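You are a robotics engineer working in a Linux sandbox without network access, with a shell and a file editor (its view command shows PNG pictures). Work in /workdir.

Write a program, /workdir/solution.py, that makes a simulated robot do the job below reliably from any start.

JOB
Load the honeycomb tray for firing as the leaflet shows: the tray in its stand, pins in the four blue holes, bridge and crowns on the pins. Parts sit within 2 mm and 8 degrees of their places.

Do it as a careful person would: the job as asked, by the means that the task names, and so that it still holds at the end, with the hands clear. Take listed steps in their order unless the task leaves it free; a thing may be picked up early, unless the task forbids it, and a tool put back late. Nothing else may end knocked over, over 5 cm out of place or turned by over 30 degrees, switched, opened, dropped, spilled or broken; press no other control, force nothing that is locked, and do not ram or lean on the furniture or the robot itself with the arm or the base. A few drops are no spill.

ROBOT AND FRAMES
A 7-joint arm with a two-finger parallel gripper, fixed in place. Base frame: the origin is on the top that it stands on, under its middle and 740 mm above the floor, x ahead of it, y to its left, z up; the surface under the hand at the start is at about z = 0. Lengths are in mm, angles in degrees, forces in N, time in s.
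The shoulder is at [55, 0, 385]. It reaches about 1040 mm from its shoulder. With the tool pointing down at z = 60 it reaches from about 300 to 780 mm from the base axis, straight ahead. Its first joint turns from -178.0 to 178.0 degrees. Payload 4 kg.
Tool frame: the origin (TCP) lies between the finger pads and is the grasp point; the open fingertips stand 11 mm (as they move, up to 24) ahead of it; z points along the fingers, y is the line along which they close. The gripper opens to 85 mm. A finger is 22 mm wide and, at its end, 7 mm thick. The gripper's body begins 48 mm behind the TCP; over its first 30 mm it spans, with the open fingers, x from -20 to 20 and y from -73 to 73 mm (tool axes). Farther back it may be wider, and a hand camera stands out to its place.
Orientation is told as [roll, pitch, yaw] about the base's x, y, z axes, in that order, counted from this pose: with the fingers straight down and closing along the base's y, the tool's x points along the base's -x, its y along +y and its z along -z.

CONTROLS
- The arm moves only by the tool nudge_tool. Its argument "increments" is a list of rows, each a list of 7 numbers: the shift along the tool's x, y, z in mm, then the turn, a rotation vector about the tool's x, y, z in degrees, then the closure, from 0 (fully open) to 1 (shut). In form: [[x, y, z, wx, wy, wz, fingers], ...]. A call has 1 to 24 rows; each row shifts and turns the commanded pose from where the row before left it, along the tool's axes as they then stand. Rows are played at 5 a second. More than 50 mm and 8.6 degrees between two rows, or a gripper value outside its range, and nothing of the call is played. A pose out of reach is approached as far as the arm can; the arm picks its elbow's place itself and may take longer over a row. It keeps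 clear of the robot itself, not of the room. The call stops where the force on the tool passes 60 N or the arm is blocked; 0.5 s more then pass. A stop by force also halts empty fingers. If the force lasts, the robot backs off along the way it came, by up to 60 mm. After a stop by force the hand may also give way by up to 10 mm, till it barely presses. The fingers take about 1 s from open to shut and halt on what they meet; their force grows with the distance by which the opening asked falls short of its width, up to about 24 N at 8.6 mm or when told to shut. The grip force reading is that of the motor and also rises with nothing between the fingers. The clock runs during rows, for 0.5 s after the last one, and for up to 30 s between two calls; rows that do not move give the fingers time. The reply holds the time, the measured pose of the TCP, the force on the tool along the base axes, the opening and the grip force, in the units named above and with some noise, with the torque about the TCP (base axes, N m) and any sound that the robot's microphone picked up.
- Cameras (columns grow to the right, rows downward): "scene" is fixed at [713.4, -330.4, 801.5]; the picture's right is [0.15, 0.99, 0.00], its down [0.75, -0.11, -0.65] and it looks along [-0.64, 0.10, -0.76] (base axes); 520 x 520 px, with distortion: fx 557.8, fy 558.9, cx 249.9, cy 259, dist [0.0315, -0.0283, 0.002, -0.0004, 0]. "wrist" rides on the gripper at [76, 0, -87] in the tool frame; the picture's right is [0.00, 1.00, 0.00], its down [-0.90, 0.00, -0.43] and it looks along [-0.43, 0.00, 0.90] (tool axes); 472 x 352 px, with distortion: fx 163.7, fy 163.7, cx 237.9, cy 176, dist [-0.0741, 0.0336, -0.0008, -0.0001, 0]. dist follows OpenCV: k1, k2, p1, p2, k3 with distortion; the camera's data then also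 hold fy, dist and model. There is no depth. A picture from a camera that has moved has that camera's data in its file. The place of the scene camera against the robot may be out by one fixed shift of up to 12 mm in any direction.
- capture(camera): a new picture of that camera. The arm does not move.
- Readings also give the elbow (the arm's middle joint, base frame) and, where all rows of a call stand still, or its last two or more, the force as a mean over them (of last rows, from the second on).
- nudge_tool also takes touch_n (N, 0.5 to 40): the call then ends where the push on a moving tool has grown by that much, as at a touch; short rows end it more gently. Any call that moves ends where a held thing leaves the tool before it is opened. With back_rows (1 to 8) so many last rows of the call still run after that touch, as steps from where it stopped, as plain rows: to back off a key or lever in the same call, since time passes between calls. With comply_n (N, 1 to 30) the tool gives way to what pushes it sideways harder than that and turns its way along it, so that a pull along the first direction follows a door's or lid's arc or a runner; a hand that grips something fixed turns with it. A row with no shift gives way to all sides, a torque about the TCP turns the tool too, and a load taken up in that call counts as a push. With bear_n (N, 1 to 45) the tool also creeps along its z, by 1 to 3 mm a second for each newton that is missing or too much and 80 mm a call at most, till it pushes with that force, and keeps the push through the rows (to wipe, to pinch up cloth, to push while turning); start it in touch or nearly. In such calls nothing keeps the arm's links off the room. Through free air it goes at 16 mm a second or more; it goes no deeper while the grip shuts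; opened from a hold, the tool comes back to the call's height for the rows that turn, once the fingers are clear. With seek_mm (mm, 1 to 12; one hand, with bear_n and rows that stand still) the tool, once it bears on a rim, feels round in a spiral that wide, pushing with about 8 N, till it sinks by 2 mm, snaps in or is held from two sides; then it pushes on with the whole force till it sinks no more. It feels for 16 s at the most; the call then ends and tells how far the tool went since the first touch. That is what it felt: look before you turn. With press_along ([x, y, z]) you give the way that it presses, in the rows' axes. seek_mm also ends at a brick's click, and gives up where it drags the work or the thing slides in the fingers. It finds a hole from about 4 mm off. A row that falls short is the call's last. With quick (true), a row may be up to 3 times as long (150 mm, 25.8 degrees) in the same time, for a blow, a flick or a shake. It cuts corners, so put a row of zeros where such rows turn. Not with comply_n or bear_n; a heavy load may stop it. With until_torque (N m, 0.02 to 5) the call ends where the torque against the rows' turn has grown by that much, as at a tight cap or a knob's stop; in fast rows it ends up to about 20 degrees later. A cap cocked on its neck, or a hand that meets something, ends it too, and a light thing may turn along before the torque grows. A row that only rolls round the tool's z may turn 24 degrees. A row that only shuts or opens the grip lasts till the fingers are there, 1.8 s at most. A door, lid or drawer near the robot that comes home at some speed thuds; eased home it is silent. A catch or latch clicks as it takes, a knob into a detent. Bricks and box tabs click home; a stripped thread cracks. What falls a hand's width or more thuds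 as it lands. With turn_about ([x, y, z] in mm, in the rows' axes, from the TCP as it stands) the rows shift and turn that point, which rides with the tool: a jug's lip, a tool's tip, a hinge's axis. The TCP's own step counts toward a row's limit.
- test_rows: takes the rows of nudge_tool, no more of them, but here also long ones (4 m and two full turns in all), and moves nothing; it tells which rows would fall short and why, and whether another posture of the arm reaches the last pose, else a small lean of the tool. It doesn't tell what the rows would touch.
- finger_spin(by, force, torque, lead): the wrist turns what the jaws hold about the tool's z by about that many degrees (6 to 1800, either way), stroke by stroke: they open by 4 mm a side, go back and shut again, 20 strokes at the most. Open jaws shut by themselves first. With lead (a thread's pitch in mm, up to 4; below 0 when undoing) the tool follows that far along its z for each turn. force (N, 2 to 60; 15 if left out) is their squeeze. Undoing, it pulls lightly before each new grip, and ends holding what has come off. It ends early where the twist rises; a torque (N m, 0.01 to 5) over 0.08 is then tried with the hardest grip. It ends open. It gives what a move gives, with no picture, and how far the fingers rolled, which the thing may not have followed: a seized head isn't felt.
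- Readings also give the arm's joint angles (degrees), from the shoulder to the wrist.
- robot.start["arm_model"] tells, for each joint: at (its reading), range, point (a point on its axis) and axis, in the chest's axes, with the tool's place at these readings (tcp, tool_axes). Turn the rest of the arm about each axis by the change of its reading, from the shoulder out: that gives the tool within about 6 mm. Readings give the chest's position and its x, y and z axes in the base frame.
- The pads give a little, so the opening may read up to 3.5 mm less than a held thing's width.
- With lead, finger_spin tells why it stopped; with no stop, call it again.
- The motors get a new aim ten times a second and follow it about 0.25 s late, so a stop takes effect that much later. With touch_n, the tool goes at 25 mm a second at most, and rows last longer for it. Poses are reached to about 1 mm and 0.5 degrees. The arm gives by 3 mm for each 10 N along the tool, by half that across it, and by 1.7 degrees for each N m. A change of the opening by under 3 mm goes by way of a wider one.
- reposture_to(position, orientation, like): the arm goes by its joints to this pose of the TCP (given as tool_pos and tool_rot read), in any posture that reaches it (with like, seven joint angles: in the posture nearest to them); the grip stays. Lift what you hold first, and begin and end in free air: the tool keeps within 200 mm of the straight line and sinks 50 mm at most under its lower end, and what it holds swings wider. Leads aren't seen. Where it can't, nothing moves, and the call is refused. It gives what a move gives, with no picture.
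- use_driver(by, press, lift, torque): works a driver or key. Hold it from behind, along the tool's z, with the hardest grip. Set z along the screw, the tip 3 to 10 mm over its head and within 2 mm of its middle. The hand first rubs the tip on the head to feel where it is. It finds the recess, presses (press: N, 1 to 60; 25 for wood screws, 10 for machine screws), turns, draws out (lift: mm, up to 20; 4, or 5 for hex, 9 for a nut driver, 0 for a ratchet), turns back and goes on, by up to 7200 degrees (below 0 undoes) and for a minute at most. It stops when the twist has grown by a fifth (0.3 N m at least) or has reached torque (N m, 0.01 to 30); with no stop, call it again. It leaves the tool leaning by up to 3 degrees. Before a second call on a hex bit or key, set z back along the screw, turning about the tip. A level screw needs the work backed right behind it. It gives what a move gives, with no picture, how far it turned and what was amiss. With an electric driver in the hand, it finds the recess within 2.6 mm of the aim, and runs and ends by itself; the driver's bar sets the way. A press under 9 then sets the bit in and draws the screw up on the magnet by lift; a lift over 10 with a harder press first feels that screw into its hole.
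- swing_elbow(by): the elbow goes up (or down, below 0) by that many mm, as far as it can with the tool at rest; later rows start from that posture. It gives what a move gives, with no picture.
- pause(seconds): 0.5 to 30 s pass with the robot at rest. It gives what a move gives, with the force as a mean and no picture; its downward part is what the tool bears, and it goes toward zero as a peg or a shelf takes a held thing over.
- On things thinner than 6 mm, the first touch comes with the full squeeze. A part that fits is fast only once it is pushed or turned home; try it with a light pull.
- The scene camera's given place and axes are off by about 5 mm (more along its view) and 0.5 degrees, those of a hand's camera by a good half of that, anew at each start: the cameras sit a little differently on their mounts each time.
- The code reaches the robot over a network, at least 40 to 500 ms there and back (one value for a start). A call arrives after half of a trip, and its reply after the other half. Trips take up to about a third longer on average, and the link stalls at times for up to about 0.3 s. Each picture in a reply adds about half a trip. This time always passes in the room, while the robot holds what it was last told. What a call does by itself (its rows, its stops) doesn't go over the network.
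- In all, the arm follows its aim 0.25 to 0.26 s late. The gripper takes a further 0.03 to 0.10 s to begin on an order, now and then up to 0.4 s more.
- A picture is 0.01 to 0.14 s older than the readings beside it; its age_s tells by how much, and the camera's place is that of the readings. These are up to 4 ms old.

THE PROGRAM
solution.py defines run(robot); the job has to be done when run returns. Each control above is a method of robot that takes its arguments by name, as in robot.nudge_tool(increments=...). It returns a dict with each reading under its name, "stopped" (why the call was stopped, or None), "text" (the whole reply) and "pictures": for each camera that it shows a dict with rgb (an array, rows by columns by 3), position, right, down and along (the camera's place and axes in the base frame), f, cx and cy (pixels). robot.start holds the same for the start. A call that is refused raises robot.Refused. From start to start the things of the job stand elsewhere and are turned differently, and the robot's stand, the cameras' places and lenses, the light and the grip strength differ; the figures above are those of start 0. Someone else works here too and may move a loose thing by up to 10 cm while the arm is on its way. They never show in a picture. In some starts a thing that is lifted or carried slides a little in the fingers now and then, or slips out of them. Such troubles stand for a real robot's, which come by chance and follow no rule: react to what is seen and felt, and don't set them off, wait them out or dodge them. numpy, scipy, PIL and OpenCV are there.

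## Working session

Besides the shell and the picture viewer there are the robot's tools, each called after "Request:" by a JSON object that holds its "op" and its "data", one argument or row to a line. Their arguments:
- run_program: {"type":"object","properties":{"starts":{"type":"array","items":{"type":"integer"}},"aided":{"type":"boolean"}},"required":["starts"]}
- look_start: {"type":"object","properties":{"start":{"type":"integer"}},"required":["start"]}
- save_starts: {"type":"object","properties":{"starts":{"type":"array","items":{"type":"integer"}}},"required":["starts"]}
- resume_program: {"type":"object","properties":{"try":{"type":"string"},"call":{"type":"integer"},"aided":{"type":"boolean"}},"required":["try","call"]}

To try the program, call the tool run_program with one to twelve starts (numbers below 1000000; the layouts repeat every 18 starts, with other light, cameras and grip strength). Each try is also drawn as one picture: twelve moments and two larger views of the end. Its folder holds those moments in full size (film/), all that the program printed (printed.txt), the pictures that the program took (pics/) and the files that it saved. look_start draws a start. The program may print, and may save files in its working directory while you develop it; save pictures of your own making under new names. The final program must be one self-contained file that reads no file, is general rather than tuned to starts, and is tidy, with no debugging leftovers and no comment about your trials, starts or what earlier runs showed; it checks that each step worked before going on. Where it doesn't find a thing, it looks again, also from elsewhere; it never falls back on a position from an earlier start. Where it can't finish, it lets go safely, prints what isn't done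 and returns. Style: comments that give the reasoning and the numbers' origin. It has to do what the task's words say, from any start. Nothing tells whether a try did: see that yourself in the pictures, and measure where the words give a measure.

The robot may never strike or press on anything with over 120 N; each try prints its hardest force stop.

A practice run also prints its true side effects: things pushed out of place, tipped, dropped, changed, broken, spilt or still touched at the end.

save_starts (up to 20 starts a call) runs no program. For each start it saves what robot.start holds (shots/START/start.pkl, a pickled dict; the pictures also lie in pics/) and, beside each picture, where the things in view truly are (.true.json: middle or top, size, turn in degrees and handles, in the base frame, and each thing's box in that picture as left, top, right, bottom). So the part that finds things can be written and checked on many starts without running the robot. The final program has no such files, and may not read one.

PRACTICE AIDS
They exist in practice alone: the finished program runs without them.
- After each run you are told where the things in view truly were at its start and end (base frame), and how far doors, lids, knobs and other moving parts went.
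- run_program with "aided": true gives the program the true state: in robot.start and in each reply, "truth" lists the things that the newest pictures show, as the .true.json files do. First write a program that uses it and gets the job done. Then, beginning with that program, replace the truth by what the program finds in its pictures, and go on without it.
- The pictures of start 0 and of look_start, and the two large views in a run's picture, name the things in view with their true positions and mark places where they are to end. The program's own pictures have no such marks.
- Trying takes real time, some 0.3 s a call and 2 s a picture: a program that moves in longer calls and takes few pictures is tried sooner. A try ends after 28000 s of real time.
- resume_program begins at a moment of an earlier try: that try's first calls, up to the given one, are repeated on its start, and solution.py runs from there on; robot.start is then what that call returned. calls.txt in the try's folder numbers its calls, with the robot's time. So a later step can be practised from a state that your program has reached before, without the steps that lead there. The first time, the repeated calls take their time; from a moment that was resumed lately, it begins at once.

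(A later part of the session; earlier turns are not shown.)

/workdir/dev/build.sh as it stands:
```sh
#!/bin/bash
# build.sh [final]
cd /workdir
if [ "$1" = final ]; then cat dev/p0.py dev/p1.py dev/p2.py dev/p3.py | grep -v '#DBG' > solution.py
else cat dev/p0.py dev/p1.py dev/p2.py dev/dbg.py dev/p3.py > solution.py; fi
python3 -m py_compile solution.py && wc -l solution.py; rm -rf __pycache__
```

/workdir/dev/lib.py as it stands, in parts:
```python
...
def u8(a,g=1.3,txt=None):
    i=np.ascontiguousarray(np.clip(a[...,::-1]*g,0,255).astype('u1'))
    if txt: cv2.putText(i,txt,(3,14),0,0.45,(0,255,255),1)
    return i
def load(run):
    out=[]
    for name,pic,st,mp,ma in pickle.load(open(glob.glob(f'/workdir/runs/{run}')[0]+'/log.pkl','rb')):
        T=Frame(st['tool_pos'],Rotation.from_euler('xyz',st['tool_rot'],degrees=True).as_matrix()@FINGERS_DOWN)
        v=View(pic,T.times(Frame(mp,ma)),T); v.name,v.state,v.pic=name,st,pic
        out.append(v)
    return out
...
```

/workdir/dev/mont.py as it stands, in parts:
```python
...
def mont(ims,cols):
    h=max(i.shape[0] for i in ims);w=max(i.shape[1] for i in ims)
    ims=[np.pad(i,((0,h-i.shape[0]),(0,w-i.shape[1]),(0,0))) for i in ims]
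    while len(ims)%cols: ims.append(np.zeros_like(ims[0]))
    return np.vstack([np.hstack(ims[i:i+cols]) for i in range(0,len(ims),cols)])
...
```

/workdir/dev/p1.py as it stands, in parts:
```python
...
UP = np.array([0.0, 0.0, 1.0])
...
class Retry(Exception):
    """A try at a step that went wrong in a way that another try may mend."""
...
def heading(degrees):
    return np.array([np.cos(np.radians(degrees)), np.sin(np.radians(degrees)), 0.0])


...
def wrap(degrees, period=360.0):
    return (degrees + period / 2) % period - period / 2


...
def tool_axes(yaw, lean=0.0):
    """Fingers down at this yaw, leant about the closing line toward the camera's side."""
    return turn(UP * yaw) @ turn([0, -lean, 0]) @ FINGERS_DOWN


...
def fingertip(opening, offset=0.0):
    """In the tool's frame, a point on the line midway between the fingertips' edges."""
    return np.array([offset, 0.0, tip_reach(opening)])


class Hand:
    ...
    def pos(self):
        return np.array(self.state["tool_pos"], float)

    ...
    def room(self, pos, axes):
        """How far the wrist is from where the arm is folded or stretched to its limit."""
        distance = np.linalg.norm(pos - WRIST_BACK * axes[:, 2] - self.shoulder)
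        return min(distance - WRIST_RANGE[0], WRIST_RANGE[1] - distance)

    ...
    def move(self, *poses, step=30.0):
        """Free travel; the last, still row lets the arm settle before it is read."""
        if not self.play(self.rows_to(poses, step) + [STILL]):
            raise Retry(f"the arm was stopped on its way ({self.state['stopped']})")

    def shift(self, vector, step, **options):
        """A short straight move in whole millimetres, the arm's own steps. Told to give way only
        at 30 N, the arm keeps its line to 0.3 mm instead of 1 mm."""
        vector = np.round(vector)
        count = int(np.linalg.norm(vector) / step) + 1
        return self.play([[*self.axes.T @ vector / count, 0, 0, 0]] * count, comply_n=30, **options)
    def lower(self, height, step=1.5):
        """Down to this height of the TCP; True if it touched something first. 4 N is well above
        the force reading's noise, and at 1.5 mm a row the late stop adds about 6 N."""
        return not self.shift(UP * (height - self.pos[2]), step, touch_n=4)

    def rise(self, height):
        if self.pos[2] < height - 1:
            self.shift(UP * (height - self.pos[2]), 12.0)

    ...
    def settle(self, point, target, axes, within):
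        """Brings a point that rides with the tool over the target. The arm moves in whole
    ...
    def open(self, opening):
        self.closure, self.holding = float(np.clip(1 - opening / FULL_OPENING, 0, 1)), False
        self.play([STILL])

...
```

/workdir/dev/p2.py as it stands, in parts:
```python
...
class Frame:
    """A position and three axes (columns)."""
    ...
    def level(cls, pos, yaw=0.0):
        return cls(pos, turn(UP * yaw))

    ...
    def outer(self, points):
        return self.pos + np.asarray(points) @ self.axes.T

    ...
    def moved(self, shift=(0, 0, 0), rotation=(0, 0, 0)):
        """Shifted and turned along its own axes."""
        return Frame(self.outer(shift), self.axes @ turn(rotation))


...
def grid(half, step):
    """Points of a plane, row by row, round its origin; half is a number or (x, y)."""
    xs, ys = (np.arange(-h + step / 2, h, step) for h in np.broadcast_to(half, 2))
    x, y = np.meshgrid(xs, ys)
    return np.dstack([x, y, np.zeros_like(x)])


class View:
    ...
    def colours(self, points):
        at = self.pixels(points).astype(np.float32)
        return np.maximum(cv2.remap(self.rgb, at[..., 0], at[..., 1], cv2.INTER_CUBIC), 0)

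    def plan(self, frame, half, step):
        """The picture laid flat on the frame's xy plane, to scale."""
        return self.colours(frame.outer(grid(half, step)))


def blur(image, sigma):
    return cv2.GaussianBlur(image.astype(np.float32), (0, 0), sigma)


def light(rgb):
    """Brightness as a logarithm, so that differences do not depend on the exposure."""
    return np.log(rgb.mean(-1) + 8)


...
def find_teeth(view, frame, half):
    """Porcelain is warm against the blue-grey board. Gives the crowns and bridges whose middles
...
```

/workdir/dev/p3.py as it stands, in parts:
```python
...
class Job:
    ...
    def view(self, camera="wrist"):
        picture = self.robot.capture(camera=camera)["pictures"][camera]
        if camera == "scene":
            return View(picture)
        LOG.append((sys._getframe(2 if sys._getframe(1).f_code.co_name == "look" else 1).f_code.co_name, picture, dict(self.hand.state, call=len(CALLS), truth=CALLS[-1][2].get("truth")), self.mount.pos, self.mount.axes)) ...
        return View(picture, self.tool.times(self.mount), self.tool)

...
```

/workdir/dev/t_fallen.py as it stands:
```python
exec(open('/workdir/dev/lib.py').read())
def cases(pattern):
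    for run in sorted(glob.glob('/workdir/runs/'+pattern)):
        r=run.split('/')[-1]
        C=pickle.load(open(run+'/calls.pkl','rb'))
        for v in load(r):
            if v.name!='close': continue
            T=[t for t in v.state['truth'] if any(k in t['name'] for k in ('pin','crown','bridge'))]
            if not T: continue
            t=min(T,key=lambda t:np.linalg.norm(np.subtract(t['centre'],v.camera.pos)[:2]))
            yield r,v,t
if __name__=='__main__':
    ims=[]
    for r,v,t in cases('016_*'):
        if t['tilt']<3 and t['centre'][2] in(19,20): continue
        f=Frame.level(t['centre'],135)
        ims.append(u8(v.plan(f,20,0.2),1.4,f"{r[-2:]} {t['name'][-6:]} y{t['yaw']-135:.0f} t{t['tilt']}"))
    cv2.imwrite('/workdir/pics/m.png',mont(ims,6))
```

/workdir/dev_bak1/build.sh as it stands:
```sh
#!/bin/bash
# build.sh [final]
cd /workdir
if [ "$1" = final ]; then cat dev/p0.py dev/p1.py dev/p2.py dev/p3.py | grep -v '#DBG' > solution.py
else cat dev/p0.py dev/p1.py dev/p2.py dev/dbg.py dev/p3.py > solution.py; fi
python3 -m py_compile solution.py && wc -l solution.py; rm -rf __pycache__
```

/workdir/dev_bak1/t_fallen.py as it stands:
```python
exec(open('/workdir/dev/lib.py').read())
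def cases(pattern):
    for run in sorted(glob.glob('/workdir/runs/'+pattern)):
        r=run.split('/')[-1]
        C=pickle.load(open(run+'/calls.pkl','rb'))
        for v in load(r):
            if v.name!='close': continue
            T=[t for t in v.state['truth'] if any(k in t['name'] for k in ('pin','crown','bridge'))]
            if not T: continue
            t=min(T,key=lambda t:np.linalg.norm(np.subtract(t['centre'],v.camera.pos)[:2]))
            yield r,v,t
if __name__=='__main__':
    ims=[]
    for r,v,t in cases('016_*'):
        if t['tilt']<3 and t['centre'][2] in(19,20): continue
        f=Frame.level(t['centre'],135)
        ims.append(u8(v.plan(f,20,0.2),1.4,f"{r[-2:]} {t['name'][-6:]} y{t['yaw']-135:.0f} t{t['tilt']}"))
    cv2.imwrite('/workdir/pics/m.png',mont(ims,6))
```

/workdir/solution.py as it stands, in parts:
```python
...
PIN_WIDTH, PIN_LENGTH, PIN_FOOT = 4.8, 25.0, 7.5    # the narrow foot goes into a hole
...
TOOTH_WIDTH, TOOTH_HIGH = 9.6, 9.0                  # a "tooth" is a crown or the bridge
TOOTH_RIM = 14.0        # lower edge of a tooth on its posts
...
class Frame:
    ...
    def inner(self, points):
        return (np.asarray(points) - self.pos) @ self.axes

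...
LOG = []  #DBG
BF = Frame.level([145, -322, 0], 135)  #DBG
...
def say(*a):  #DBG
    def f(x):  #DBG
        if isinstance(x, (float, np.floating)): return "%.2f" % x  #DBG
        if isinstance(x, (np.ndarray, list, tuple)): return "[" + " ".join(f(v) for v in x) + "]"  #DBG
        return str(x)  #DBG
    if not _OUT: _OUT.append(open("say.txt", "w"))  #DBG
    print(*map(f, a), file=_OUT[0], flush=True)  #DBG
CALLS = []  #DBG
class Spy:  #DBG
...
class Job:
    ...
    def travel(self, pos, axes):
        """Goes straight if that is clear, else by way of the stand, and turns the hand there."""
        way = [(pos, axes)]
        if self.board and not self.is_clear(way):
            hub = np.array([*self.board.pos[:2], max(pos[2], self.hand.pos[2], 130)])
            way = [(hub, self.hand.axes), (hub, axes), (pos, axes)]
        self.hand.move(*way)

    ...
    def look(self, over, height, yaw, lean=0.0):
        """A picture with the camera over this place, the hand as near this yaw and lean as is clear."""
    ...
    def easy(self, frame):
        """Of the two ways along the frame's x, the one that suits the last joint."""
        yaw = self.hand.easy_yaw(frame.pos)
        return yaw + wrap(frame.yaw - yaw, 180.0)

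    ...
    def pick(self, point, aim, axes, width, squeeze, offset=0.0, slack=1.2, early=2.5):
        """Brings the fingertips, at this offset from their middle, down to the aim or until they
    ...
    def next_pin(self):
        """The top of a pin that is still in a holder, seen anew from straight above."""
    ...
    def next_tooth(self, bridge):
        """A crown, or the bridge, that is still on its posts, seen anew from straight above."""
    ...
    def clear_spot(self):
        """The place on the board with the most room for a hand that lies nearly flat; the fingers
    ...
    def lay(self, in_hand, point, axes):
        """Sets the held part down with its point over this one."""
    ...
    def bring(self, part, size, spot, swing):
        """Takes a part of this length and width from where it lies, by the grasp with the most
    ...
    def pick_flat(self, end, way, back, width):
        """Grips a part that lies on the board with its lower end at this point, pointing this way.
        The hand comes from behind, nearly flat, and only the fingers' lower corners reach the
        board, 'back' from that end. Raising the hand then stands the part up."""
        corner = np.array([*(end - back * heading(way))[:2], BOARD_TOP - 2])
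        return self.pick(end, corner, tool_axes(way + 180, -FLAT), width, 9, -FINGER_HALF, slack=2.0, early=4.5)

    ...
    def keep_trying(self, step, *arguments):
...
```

```bash
cd /workdir; cat > dev/t_pose.py <<'E'
exec(open('/workdir/dev/t_fallen.py').read().split("if __name__")[0])
def face(view, frame, bridge):
    step=0.25
    ims=[light(view.plan(frame.moved([x,0,0]),5.0,step)) for x in ((-9,9) if bridge else (0,))]
    return np.mean(ims,0)
def polar(view, frame, bridge, radii, n=72):
    ang=np.arange(n)*360/n
    pts=np.array([[r*heading(a) for a in ang] for r in radii])
    return np.mean([light(view.colours(frame.outer(pts+[x,0,0]))) for x in ((-9,9) if bridge else (0,))],0)
def notch(view, frame, bridge):
    out=[]
    for yaw in ((90,270) if bridge else range(0,360,10)):
        rows=np.mean([light(view.plan(frame.moved([x,0,0],UP*yaw).moved([2.9,0,0]),(1.25,2.625),0.25)) for x in ((-9,0,9) if bridge else (0,))],0)
        dark=cv2.morphologyEx(rows,cv2.MORPH_BLACKHAT,np.ones((15,1)))
        out.append((dark[6:-6].mean(),yaw))
    return out
def refs(run):
    R={}
    for v in load(run):
        if v.name=='next_tooth':
            for t in find_teeth(v,Frame.level([*v.camera.pos[:2],18.5]),22.):
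                R.setdefault(t.is_bridge,(v,Frame.level(t.frame.pos+UP*3,135)))
    return R
def hp(view,frame):
    im=light(view.plan(frame,6.,0.25)); return (blur(im,1.6)-blur(im,6))
G=grid(6.,0.25); M=np.hypot(G[...,0],G[...,1])<3.4
def match(ref,view,frame,bridge):
    best=[]
    xs=(-9,0,9) if bridge else (0,)
    a=np.concatenate([hp(ref[0],ref[1].moved([x,0,0]))[M] for x in xs])
    for yaw in ((0,180) if bridge else range(0,360,3)):
        ims=[hp(view,frame.moved(rotation=UP*yaw).moved([x,0,0])) for x in xs]
        s=max(np.corrcoef(a,np.concatenate([np.roll(i,(dy,dx),(0,1))[M] for i in ims]))[0,1] for dx in(-2,0,2) for dy in(-2,0,2))
        best.append((s,wrap(frame.yaw+yaw)))
    return best
if __name__=='__main__':
  ims=[];last=None
  for r,v,t in cases(sys.argv[1]):
    if 'pin' in t['name'] or t['centre'][2]>20 or t['centre'][2]<8: continue
    if r!=last: R=refs(r); last=r
    bridge='bridge' in t['name']
    T=[x for x in find_teeth(v,Frame.level(t['centre']),22.) if np.linalg.norm(x.frame.pos-t['centre'])<3 and x.is_bridge==bridge]
    if not T or bridge not in R: continue
    f=T[0].frame; f=Frame.level(f.pos+UP*3,f.yaw)
    P=polar(v,f,bridge,[0,0.7,1.4,3,3.5])
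    hollow=P[3:].mean()-P[:3].mean()
    n=max(notch(v,f,bridge)); m=match(R[bridge],v,f,bridge); b=max(m); b2=max(x for x in m if abs(wrap(x[1]-b[1]))>135); b3=max([x for x in m if abs(wrap(x[1]-b[1],180))>45],default=(0,0))
    print(r,t['name'][-6:],'tilt',t['tilt'],'yaw',t['yaw'],'| L W %.1f %.1f yaw %.0f'%(T[0].length,T[0].width,f.yaw),'hollow %.2f notch %.3f match %.2f @%.0f flip %.2f quarter %.2f'%(hollow,n[0],b[0],b[1],b2[0],b3[0]))
    im=u8(v.plan(f,16,0.2),1.3,f"t{t['tilt']}"); d=heading(n[1])[:2]
    cv2.line(im,tuple((80+d*35).astype(int)),tuple((80+d*60).astype(int)),(0,0,255),2); ims.append(im)
  cv2.imwrite('/workdir/pics/m.png',mont(ims,8))
E
python3 dev/t_pose.py '01[67]_*'
```

```text
016_start33  crown tilt 86 yaw -157.0 | L W 9.0 8.6 yaw -62 hollow -0.22 notch 0.203 match 0.64 @-128 flip 0.31 quarter 0.39
016_start34  crown tilt 85 yaw -19.0 | L W 9.7 9.2 yaw 38 hollow -0.12 notch 0.155 match 0.71 @2 flip 0.28 quarter 0.36
016_start34 bridge tilt 0 yaw 137.0 | L W 27.4 9.5 yaw -43 hollow -0.02 notch 0.060 match 0.77 @137 flip 0.42 quarter 0.00
016_start36  crown tilt 0 yaw 136.0 | L W 9.1 8.1 yaw 56 hollow -0.06 notch 0.112 match 0.71 @140 flip 0.35 quarter 0.67
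016_start36  crown tilt 86 yaw 21.0 | L W 9.7 9.1 yaw 75 hollow -0.11 notch 0.133 match 0.56 @-39 flip 0.50 quarter 0.48
016_start36 bridge tilt 0 yaw 137.0 | L W 27.1 9.6 yaw -43 hollow -0.11 notch 0.006 match 0.86 @137 flip 0.38 quarter 0.00
016_start37  crown tilt 85 yaw -9.0 | L W 9.6 9.0 yaw -48 hollow -0.08 notch 0.150 match 0.62 @-0 flip 0.57 quarter 0.58
016_start37  crown tilt 85 yaw 70.0 | L W 10.0 9.2 yaw -67 hollow -0.14 notch 0.188 match 0.46 @-43 flip 0.40 quarter 0.44
016_start38  crown tilt 0 yaw -100.0 | L W 9.5 8.6 yaw -20 hollow -0.04 notch 0.092 match 0.81 @-173 flip 0.27 quarter 0.64
017_start32  crown tilt 0 yaw 133.0 | L W 9.6 8.1 yaw 42 hollow -0.10 notch 0.159 match 0.93 @135 flip 0.01 quarter 0.45
017_start32  crown tilt 85 yaw 58.0 | L W 9.8 9.2 yaw -89 hollow -0.17 notch 0.173 match 0.48 @82 flip 0.35 quarter 0.39
017_start41  crown tilt 86 yaw 165.0 | L W 8.9 8.6 yaw 89 hollow -0.15 notch 0.079 match 0.66 @41 flip 0.24 quarter 0.42
017_start41  crown tilt 86 yaw 104.0 | L W 9.1 8.7 yaw 48 hollow -0.17 notch 0.093 match 0.65 @-27 flip 0.30 quarter 0.38
017_start41  crown tilt 86 yaw 22.0 | L W 9.8 9.2 yaw 46 hollow -0.04 notch 0.200 match 0.58 @1 flip 0.46 quarter 0.45
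017_start41  crown tilt 119 yaw -41.0 | L W 9.8 9.7 yaw -3 hollow -0.18 notch 0.082 match 0.45 @-129 flip 0.30 quarter 0.35
017_start41  crown tilt 177 yaw 59.0 | L W 9.7 8.8 yaw -21 hollow 0.75 notch 0.290 match 0.55 @117 flip 0.35 quarter 0.51
017_start41 bridge tilt 177 yaw -164.0 | L W 27.2 9.8 yaw 16 hollow 0.72 notch 0.094 match 0.36 @-164 flip 0.29 quarter 0.00
017_start41 bridge tilt 92 yaw 142.0 | L W 27.9 9.2 yaw -38 hollow -0.15 notch 0.044 match 0.35 @-38 flip 0.27 quarter 0.00
017_start41 bridge tilt 92 yaw 82.0 | L W 27.8 9.0 yaw 81 hollow -0.16 notch 0.103 match 0.32 @-99 flip 0.30 quarter 0.00
017_start41 bridge tilt 114 yaw -142.0 | L W 27.6 10.0 yaw 37 hollow -0.19 notch 0.016 match 0.36 @-143 flip 0.23 quarter 0.00
```

View /workdir/pics/m.png

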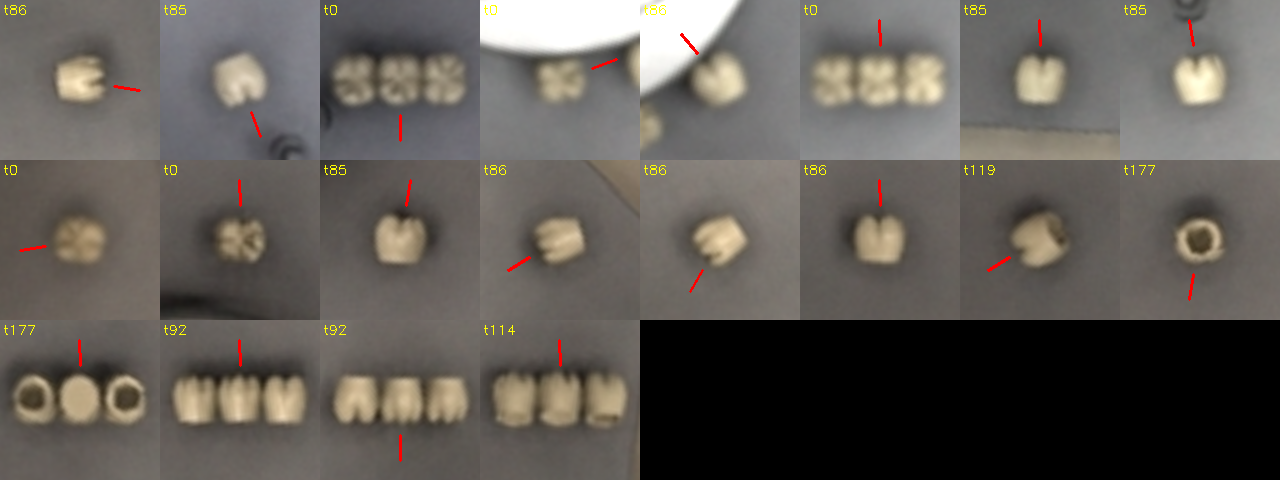

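```bash
cd /workdir; cat > dev/t_pose2.py <<'E'
exec(open('/workdir/dev/t_pose.py').read().split("if __name__")[0])
G2=grid(6.,0.25); RR=np.hypot(G2[...,0],G2[...,1])
def sym(view,frame):
    im=light(view.plan(frame,6.,0.25)); im=im+im[::-1,::-1]; im=blur(im,1.0)
    return im
def ring(view,frame):
    P=polar(view,frame,False,np.arange(1.5,5.1,0.5),120); P=P+np.roll(P,60,1); P-=P.mean(1,keepdims=True); return P[:,:60]
def yaw_match(ref,view,frame):
    a=ring(*ref); b=ring(view,frame)
    s=[np.corrcoef(a.ravel(),np.roll(b,-k,1).ravel())[0,1] for k in range(60)]
    k=int(np.argmax(s)); return s[k],wrap(frame.yaw+3*k,180)
def grooves(view,frame,bridge):
    out=[]
    for x in ((-9,0,9) if bridge else (0,)):
        im=light(view.plan(frame.moved([x,0,0]),6.,0.25))
        d=cv2.morphologyEx(im,cv2.MORPH_BLACKHAT,cv2.getStructuringElement(cv2.MORPH_ELLIPSE,(15,15)))
        out.append([d[RR<1.5].mean(), np.percentile(d[RR<2.0],50), min(d[(RR<3)&(G2[...,:2]@heading(a)[:2]>0.8)].mean() for a in range(0,360,15))])
    return np.mean(out,0)
if __name__=='__main__':
  last=None
  for r,v,t in cases(sys.argv[1]):
    if 'pin' in t['name'] or t['centre'][2]>20 or t['centre'][2]<8: continue
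    if r!=last: R=refs(r); last=r
    bridge='bridge' in t['name']
    T=[x for x in find_teeth(v,Frame.level(t['centre']),22.) if np.linalg.norm(x.frame.pos-t['centre'])<3 and x.is_bridge==bridge]
    if not T or bridge not in R: continue
    f=T[0].frame; f=Frame.level(f.pos+UP*3,f.yaw)
    m=yaw_match(R[bridge],v,f) if not bridge else (0,0)
    print(r,t['name'][-6:],'tilt',t['tilt'],'grooves',grooves(v,f,bridge)*100,'match %.2f err %.0f  outline err %.0f'%(m[0],wrap(m[1]-t['yaw'],180),wrap(f.yaw+90-t['yaw'],180)))
E
python3 dev/t_pose2.py '01[67]_*' | sort -k4 -n
```

```text
Traceback (most recent call last):
  File "/workdir/dev/t_pose2.py", line 1, in <module>
    exec(open('/workdir/dev/t_pose.py').read().split("if __name__")[0])
    ~~~~^^^^^^^^^^^^^^^^^^^^^^^^^^^^^^^^^^^^^^^^^^^^^^^^^^^^^^^^^^^^^^^
  File "<string>", line 1
    exec(open('/workdir/dev/t_fallen.py').read().split("
                                                       ^
SyntaxError: unterminated string literal (detected at line 1)
```

```bash
cd /workdir; sed -i '1s/.*/exec(open("\/workdir\/dev\/t_pose.py").read().rsplit("if __name__",1)[0])/' dev/t_pose2.py; python3 dev/t_pose2.py '01[67]_*' | sort -k4 -n
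```

```text
016_start34 bridge tilt 0 grooves [6.65 7.17 3.46] match 0.00 err 43  outline err -90
016_start36  crown tilt 0 grooves [3.38 2.3  1.3 ] match 0.75 err -89  outline err 10
016_start36 bridge tilt 0 grooves [2.15 1.96 1.05] match 0.00 err 43  outline err -90
016_start38  crown tilt 0 grooves [2.54 2.8  1.36] match 0.83 err -7  outline err -10
017_start32  crown tilt 0 grooves [10.6   9.24  3.43] match 0.90 err 2  outline err -1
016_start34  crown tilt 85 grooves [1.33 0.   0.04] match 0.67 err 36  outline err -33
016_start37  crown tilt 85 grooves [0.99 0.   0.07] match 0.56 err -59  outline err -47
016_start37  crown tilt 85 grooves [2.25 1.18 0.13] match 0.48 err -27  outline err 51
017_start32  crown tilt 85 grooves [1.37 0.3  0.21] match 0.56 err -54  outline err -57
016_start33  crown tilt 86 grooves [0.84 0.   0.2 ] match 0.52 err 17  outline err 5
016_start36  crown tilt 86 grooves [0.99 0.11 0.11] match 0.56 err -66  outline err -36
017_start41  crown tilt 86 grooves [0.09 0.   0.48] match 0.24 err -14  outline err 34
017_start41  crown tilt 86 grooves [0.34 0.   0.19] match 0.29 err -10  outline err 14
017_start41  crown tilt 86 grooves [3.74 1.69 0.19] match 0.59 err 24  outline err -66
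017_start41 bridge tilt 92 grooves [0.83 0.   0.09] match 0.00 err 38  outline err 90
017_start41 bridge tilt 92 grooves [1.1  0.06 0.36] match 0.00 err -82  outline err 89
017_start41 bridge tilt 114 grooves [0.04 0.   0.07] match 0.00 err -38  outline err 89
017_start41  crown tilt 119 grooves [0.14 0.   0.1 ] match 0.39 err 11  outline err -52
017_start41  crown tilt 177 grooves [10.8  11.45  6.96] match 0.16 err -17  outline err 10
017_start41 bridge tilt 177 grooves [10.29  8.86  3.95] match 0.00 err -16  outline err -90
```

```bash
cd /workdir; python3 - <<'E'
p=open('dev/p1.py').read()
p=p.replace('''            raise Retry(f"the arm was stopped on its way ({self.state['stopped']})")
''','''            raise Retry(f"the arm was stopped on its way ({self.state['stopped']})")
        # At the edge of its reach the arm lays its elbow over to one side, and would leave it there.
        if abs(self.state["joint angles"][2]) > 40 and self.room(self.pos, self.axes) > 0:
            say("   elbow", self.state["joint angles"], self.state["elbow"])  #DBG
            self.state = self.robot.swing_elbow(by=400)
            say("   elbow", self.state["joint angles"], self.state["elbow"])  #DBG
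''')
open('dev/p1.py','w').write(p)
E
cat > dev/x_gauge.py <<'E'


# practice experiment: the crown's width against its yaw, and the flat pick
RNG = np.random.default_rng()
def truth_near(name, point):
    T = [t for t in CALLS[-1][2].get("truth") or [] if name in t["name"]]
    return min(T, key=lambda t: np.linalg.norm((np.array(t["centre"]) - point)[:2]), default=None)

def run(robot):
    robot = Spy(robot)
    job = Job(robot); hand = job.hand
    def close(yaw=0):
        v = job.look(spot.pos, 152, spot.yaw + 180 + yaw); return v
    def tell(name):
        t = truth_near(name, spot.pos); say("THING", name, spot.inner(t["centre"]), t["yaw"], t["tilt"], hand.state["joint angles"]); return t
    try:
        job.keep_trying(job.find_board); job.keep_trying(job.load_tray)
        spot = job.clear_spot(); say("spot", BF.inner(spot.pos), spot.yaw)
        known, tooth = job.next_tooth(False)
        rim = np.array([*tooth.frame.pos[:2], TOOTH_RIM])
        in_hand = job.pick(rim, rim - UP * 3, tool_axes(job.board.yaw), TOOTH_WIDTH, 6)
        job.lay(in_hand, spot.pos, tool_axes(job.board.yaw + RNG.uniform(-90, 0)))
        for off in (0, 10, -20, 30, -40, 50, -65, 80, 90, 100):
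            v = close(); t = tell("crown")
            c = find_teeth(v, Frame.level(spot.pos + UP * 4.5), 22.0)[0].frame.pos
            yaw = job.easy(Frame.level(c, t["yaw"] + 90 + off))
            axes = tool_axes(yaw); aim = np.array([*c[:2], 7.0]); goal = aim - axes @ fingertip(9)
            hand.open(17); job.travel(np.array([*goal[:2], 60]), axes); hand.settle(fingertip(9), aim, axes, 0.7); hand.lower(goal[2], 3)
            w = []
            for ask in (6, 0, 17, 0, 17):
                hand.open(ask); w.append(hand.width)
            hand.rise(60); job.view(); t2 = truth_near("crown", spot.pos)
            say("GAUGE off", off, "widths", w[0], w[1], w[3], "turned", t2["yaw"] - t["yaw"], "off after", wrap(yaw - t2["yaw"] - 90, 180))
        # tip the crown over with the flat hand's reverse, then stand it up again
        v = close(); c = find_teeth(v, Frame.level(spot.pos + UP * 4.5), 22.0)[0].frame.pos
        for n in range(4):
            t = tell("crown")
            c = find_teeth(v, Frame.level(spot.pos + UP * 4.5), 22.0)[0].frame.pos
            in_hand = job.pick_flat(c + 4.5 * heading(spot.yaw), spot.yaw, 4.0, 9.0); say("joints", hand.state["joint angles"], hand.state["elbow"])
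            job.lay(in_hand, spot.pos, tool_axes(spot.yaw + 180, 15))
            v = close()
        tell("crown")
        job.bring(Frame.level(find_teeth(v, Frame.level(spot.pos + UP * 4.5), 22.0)[0].frame.pos), (9, 9), Frame.level(job.board.outer([80, -55, 0])), 0)
        top = job.next_pin()
        foot = job.pick(top - UP * PIN_LENGTH, top - UP * 20, tool_axes(job.board.yaw, 15), PIN_WIDTH, 9, early=6)
        job.lay(foot + [0, 0, 0], spot.outer([12, 0, 2.4]), tool_axes(spot.yaw + 180, -60))
        v = close(); t = tell("pin")
    except Exception as e:
        import traceback; say(traceback.format_exc()); print("EXC", repr(e))
    finally:
        pickle.dump(LOG, open("log.pkl", "wb")); pickle.dump(CALLS, open("calls.pkl", "wb"))
E
dev/build.sh; cat dev/x_gauge.py >> solution.py; python3 -m py_compile solution.py; rm -rf __pycache__
```

```text
1156 solution.py
```

Request:
{"op": "run_program", "data": {
  "starts": [42,43],
  "aided": true
}}

```text
start 42: the program ran to its end; ended at 553 s after 329 calls; force stops 0; side effects: none; picture: runs/018_start42/film.png
truly, at the start (base frame, mm): honeycomb tray middle [120.0, -442.0, 10.0], turned -143.0 degrees; firing pin middle [226.0, -453.0, 20.0], turned -45.0 degrees; firing pin middle [204.0, -430.0, 20.0], turned -45.0 degrees; firing pin middle [181.0, -407.0, 20.0], turned -45.0 degrees; firing pin middle [249.0, -475.0, 20.0], turned -45.0 degrees; unglazed crown middle [57.0, -283.0, 19.0], turned 135.0 degrees; unglazed crown middle [28.0, -254.0, 19.0], turned 135.0 degrees; porcelain bridge middle [85.0, -226.0, 19.0], turned 135.0 degrees; steel tray stand middle [145.0, -322.0, 16.0], turned 135.0 degrees; firing board middle [145.0, -322.0, 10.0], turned 135.0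 degrees; folded teal shirt middle [470.0, -652.0, 29.0], turned 136.0 degrees; folded teal shirt middle [467.0, -659.0, 9.0], turned 134.0 degrees
truly, at the end (base frame, mm): honeycomb tray middle [145.0, -322.0, 29.0], turned 136.0 degrees; firing pin middle [226.0, -453.0, 20.0], turned -45.0 degrees; firing pin middle [204.0, -430.0, 20.0], turned -45.0 degrees; firing pin middle [251.0, -387.0, 8.0], turned 135.0 degrees; firing pin middle [249.0, -475.0, 20.0], turned -45.0 degrees; unglazed crown middle [124.0, -226.0, 11.0], turned 125.0 degrees; unglazed crown middle [28.0, -254.0, 19.0], turned 135.0 degrees; steel tray stand middle [145.0, -322.0, 16.0], turned 135.0 degrees; firing board middle [145.0, -322.0, 10.0], turned 135.0 degrees; folded teal shirt middle [470.0, -652.0, 29.0], turned 136.0 degrees; folded teal shirt middle [467.0, -659.0, 9.0], turned 134.0 degrees; leaflet middle [-65.0, -493.0, 133.0], turned 130.0 degrees

start 43: the program ran to its end; ended at 485 s after 313 calls; force stops 0; side effects: none; picture: runs/018_start43/film.png
truly, at the start (base frame, mm): honeycomb tray middle [243.0, -238.0, 7.0], turned -140.0 degrees; firing pin middle [226.0, -452.0, 20.0], turned -45.0 degrees; firing pin middle [204.0, -430.0, 20.0], turned -45.0 degrees; firing pin middle [249.0, -475.0, 20.0], turned -45.0 degrees; unglazed crown middle [57.0, -283.0, 19.0], turned 135.0 degrees; unglazed crown middle [29.0, -254.0, 19.0], turned 135.0 degrees; porcelain bridge middle [85.0, -226.0, 19.0], turned 135.0 degrees; leaflet middle [-47.0, -490.0, 133.0], turned 125.0 degrees; steel tray stand middle [145.0, -322.0, 16.0], turned 135.0 degrees; firing board middle [145.0, -322.0, 10.0], turned 135.0 degrees
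truly, at the end (base frame, mm): honeycomb tray middle [145.0, -322.0, 29.0], turned 135.0 degrees; firing pin middle [226.0, -452.0, 20.0], turned -45.0 degrees; firing pin middle [204.0, -430.0, 20.0], turned -45.0 degrees; firing pin middle [276.0, -408.0, 8.0], turned 136.0 degrees; firing pin middle [249.0, -475.0, 20.0], turned -45.0 degrees; unglazed crown middle [125.0, -225.0, 11.0], turned 152.0 degrees; steel tray stand middle [145.0, -322.0, 16.0], turned 135.0 degrees; firing board middle [145.0, -322.0, 10.0], turned 135.0 degrees; folded teal shirt middle [470.0, -652.0, 29.0], turned 136.0 degrees; folded teal shirt middle [467.0, -659.0, 9.0], turned 134.0 degrees; leaflet middle [-47.0, -490.0, 133.0], turned 125.0 degrees
```

```bash
cd /workdir; for s in 42 43; do echo == $s; sed -n '/^spot/,$p' runs/018_start$s/say.txt | cut -c1-170 | awk '/^THING/ && n++<10 {next} {print}'; done
```

```text
== 42
spot [-121.53 -29.93 6.00] -135.00
gripped 9.10 25.00 [-0.06 -0.29 21.10] -0.04 [-0.10 0.50 0.60]
   laid [-2.50 -2.45 3.20] [1.10 0.40 0.90]
GAUGE off 0 widths 7.90 7.90 8.00 turned 2.00 off after -2.00
GAUGE off 10 widths 7.90 7.90 8.00 turned 16.00 off after -6.00
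GAUGE off -20 widths 8.00 8.00 8.00 turned -13.00 off after -7.00
GAUGE off 30 widths 8.10 8.10 8.10 turned 35.00 off after -5.00
GAUGE off -40 widths 10.60 10.60 9.50 turned -16.00 off after -24.00
GAUGE off 50 widths 10.80 10.80 10.90 turned -4.00 off after 54.00
GAUGE off -65 widths 9.60 9.60 9.70 turned 12.00 off after -77.00
GAUGE off 80 widths 9.70 9.70 9.70 turned 0.00 off after 80.00
GAUGE off 90 widths 9.40 9.40 9.70 turned -3.00 off after -87.00
GAUGE off 100 widths 9.50 9.50 9.60 turned 0.00 off after -80.00
THING crown [3.77 -0.61 5.00] 122.00 0 [-37.40 48.80 23.10 113.90 -43.30 25.90 -41.50]
   elbow [19.30 100.80 69.00 101.50 -25.60 45.70 -96.40] [454.80 126.10 301.80]
  ! 211  out of reach, approached as far as the arm can: row 1
   elbow [-15.40 73.00 10.50 100.40 58.40 64.90 -168.40] [448.40 -112.20 507.00]
   floor at [247.86 -388.96 5.91] [0.40 -0.30 0.60]
gripped 7.80 34.50 [-6.70 -0.31 26.27] 3.11 [0.00 0.00 -0.50]
joints [-14.10 73.00 12.40 100.30 56.70 63.50 -166.50] [450.40 -104.10 506.10]
   elbow [-99.30 56.50 -40.10 100.90 29.50 41.40 -87.00] [-3.50 -345.00 620.20]
  ! 223  out of reach, approached as far as the arm can: row 1
   elbow [-76.20 48.10 -2.30 101.90 -18.30 38.90 -45.40] [127.60 -306.20 661.20]
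   laid [-0.24 -1.57 2.68] [-0.40 0.80 0.50]
THING crown [4.47 0.09 5.00] 136.00 116 [-46.70 47.20 9.30 113.30 -19.40 21.00 -63.90]
   elbow [15.30 93.20 60.30 101.60 -9.00 41.90 -110.70] [468.10 102.40 355.70]
  ! 233  out of reach, approached as far as the arm can: row 1
   elbow [-17.60 72.40 7.60 100.40 60.70 66.90 -169.70] [438.30 -127.10 514.00]
gripped 8.20 34.70 [-5.33 -0.64 26.17] 1.71 [0.20 1.70 3.40]
joints [-16.00 72.60 9.70 100.20 58.90 65.50 -168.40] [447.30 -116.70 507.80]
   elbow [-99.80 57.10 -41.30 101.00 31.00 42.00 -88.20] [-7.20 -345.40 618.50]
  ! 243  out of reach, approached as far as the arm can: row 1
   elbow [-81.20 48.80 -10.40 101.90 -8.80 37.50 -53.60] [104.80 -311.60 664.20]
   laid [-0.40 1.09 2.12] [-0.40 0.10 0.20]
THING crown [-1.89 -0.61 4.00] 138.00 177 [-50.60 47.00 4.10 113.60 -9.50 19.50 -72.60]
   elbow [13.80 90.00 55.60 100.60 -0.20 42.90 -118.70] [472.40 92.80 380.00]
  ! 253  out of reach, approached as far as the arm can: row 1
   elbow [-14.40 72.80 11.00 99.60 57.00 65.00 -167.00] [447.80 -104.60 506.60]
gripped 8.30 35.40 [-5.29 0.82 26.63] 1.61 [1.50 -1.10 2.20]
joints [-12.80 73.50 13.00 99.50 55.20 63.90 -165.40] [453.60 -94.70 503.00]
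   laid [-0.02 -0.52 1.99] [0.70 -0.30 0.50]
THING crown [0.94 2.22 4.00] 135.00 82 [-65.20 49.20 -17.60 112.80 35.70 23.20 -115.10]
gripped 8.00 34.70 [-5.42 -0.68 26.00] 2.01 [-0.30 1.80 4.80]
joints [-4.80 75.10 26.30 100.60 44.30 53.20 -156.70] [464.50 -40.60 491.10]
   laid [-0.15 -1.22 2.57] [-0.70 -0.90 0.30]
THING crown [-0.48 0.80 5.00] 129.00 0 [-61.70 48.10 -12.10 112.30 23.70 22.30 -103.80]
bring [-121.90 -29.67 6.00] 90 8 8 2.80
   floor at [251.87 -387.32 6.47] [-0.60 0.00 0.90]
gripped 10.80 24.50 [8.28 -0.36 25.49] 8.38 [0.10 -0.80 0.40]
   laid [-0.50 -1.43 0.19] [-0.20 0.10 0.80]
   floor at [181.85 -408.57 14.22] [0.70 -0.10 1.00]
gripped 4.70 32.20 [0.93 -0.06 33.12] 4.06 [0.60 0.60 2.10]
   laid [1.03 -0.10 3.24] [0.10 1.60 0.90]
THING pin [0.94 -0.61 2.00] 135.00 90 [-63.30 48.50 -14.70 112.60 30.00 22.70 -110.00]
== 43
spot [-153.06 -31.24 6.00] -134.50
gripped 9.30 24.70 [0.19 0.01 20.70] -0.44 [-1.20 -0.90 -0.10]
   laid [0.17 0.39 3.50] [-0.50 0.00 0.50]
GAUGE off 0 widths 8.10 8.10 8.00 turned 0.00 off after 0.00
GAUGE off 10 widths 7.70 7.70 8.20 turned 4.00 off after 6.00
GAUGE off -20 widths 8.10 8.10 7.90 turned -23.00 off after 3.00
GAUGE off 30 widths 8.10 8.10 7.90 turned 35.00 off after -5.00
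GAUGE off -40 widths 10.40 10.40 10.00 turned -11.00 off after -29.00
GAUGE off 50 widths 10.70 10.70 10.80 turned -5.00 off after 55.00
GAUGE off -65 widths 9.90 9.90 9.60 turned 9.00 off after -74.00
GAUGE off 80 widths 9.80 9.80 9.60 turned 0.00 off after 80.00
GAUGE off 90 widths 9.60 9.60 9.40 turned -2.00 off after -88.00
GAUGE off 100 widths 9.40 9.40 9.70 turned 1.00 off after -81.00
THING crown [-2.00 -1.01 5.00] 129.00 0 [-47.70 48.60 7.60 108.30 -14.40 23.70 -68.40]
   elbow [11.90 91.20 58.60 95.80 -3.10 45.10 -114.00] [472.00 78.90 371.80]
  ! 203  out of reach, approached as far as the arm can: row 1
   elbow [-18.90 72.80 6.90 94.70 60.30 69.50 -164.70] [439.50 -135.60 507.10]
gripped 8.20 29.70 [-5.24 -0.15 27.09] 1.81 [-0.70 1.10 2.40]
joints [-17.00 73.60 9.30 94.20 58.40 68.50 -163.90] [445.00 -122.00 502.70]
   elbow [-96.00 58.60 -40.40 94.90 29.20 45.30 -87.20] [15.70 -354.50 609.50]
  ! 213  out of reach, approached as far as the arm can: row 1
   elbow [-77.20 50.60 -7.70 95.70 -10.60 41.50 -54.10] [127.30 -316.60 650.60]
   laid [-0.83 0.10 1.45] [-0.60 -0.30 1.10]
THING crown [3.65 -1.06 5.00] 136.00 116 [-49.30 48.60 5.40 107.80 -10.10 23.90 -72.40]
   elbow [10.50 89.60 55.70 96.30 2.20 44.10 -118.50] [474.80 67.80 380.90]
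  ! 223  out of reach, approached as far as the arm can: row 1
   elbow [-21.90 72.90 2.90 95.00 63.90 72.20 -166.90] [430.90 -156.90 507.20]
   floor at [271.75 -410.36 5.97] [0.20 0.20 0.50]
gripped 7.70 29.80 [-6.82 -0.23 26.17] 3.31 [-0.70 -0.90 -0.20]
joints [-20.50 72.80 5.30 95.10 62.40 70.40 -165.90] [433.50 -146.30 509.80]
   elbow [-97.60 59.70 -43.30 95.10 32.90 45.90 -90.10] [4.90 -359.80 599.90]
  ! 233  out of reach, approached as far as the arm can: row 1
   elbow [-82.10 51.50 -15.50 95.90 -1.60 40.40 -61.70] [97.90 -326.00 649.40]
   laid [0.56 0.58 2.42] [0.50 -0.80 0.00]
THING crown [-1.29 -0.31 4.00] 136.00 177 [-52.80 48.60 0.20 107.60 -0.50 24.00 -81.10]
   elbow [7.80 86.10 50.30 95.30 11.00 45.90 -126.50] [476.00 50.00 410.30]
  ! 243  out of reach, approached as far as the arm can: row 1
   elbow [-17.30 73.40 9.10 94.10 58.50 68.50 -164.00] [443.80 -125.90 502.60]
gripped 7.50 29.30 [-4.89 0.71 27.31] 1.81 [-0.30 0.50 3.00]
joints [-16.00 73.30 11.10 94.10 56.70 67.00 -162.50] [446.40 -114.70 504.10]
   laid [-0.66 -0.05 0.88] [0.60 0.30 0.50]
THING crown [0.14 1.09 4.00] 137.00 82 [-66.40 51.20 -20.40 107.10 35.20 28.10 -113.10]
gripped 7.90 30.20 [-5.44 -0.21 26.77] 1.81 [-1.10 1.00 3.80]
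joints [-9.10 75.50 21.70 94.50 48.40 59.90 -157.00] [460.30 -69.70 484.90]
   laid [-1.09 0.28 1.73] [0.10 0.50 0.30]
THING crown [0.11 -1.74 5.00] 142.00 0 [-61.90 50.00 -13.40 107.30 24.20 25.40 -103.30]
bring [-150.70 -30.60 6.00] 90 8 8 2.80
   floor at [273.70 -408.12 6.67] [0.00 0.80 0.20]
gripped 10.50 19.40 [6.92 0.50 25.68] 8.38 [0.90 0.70 0.40]
   laid [0.17 0.37 -0.30] [-0.50 -0.10 0.20]
   floor at [181.76 -407.74 14.32] [-0.20 0.00 1.20]
gripped 4.90 27.40 [1.14 -0.23 33.30] 4.16 [0.70 -0.20 2.60]
   laid [0.95 -0.04 3.44] [1.00 0.10 1.40]
THING pin [-0.58 0.39 2.00] 136.00 90 [-66.80 51.20 -21.20 107.50 37.70 28.00 -115.60]
```

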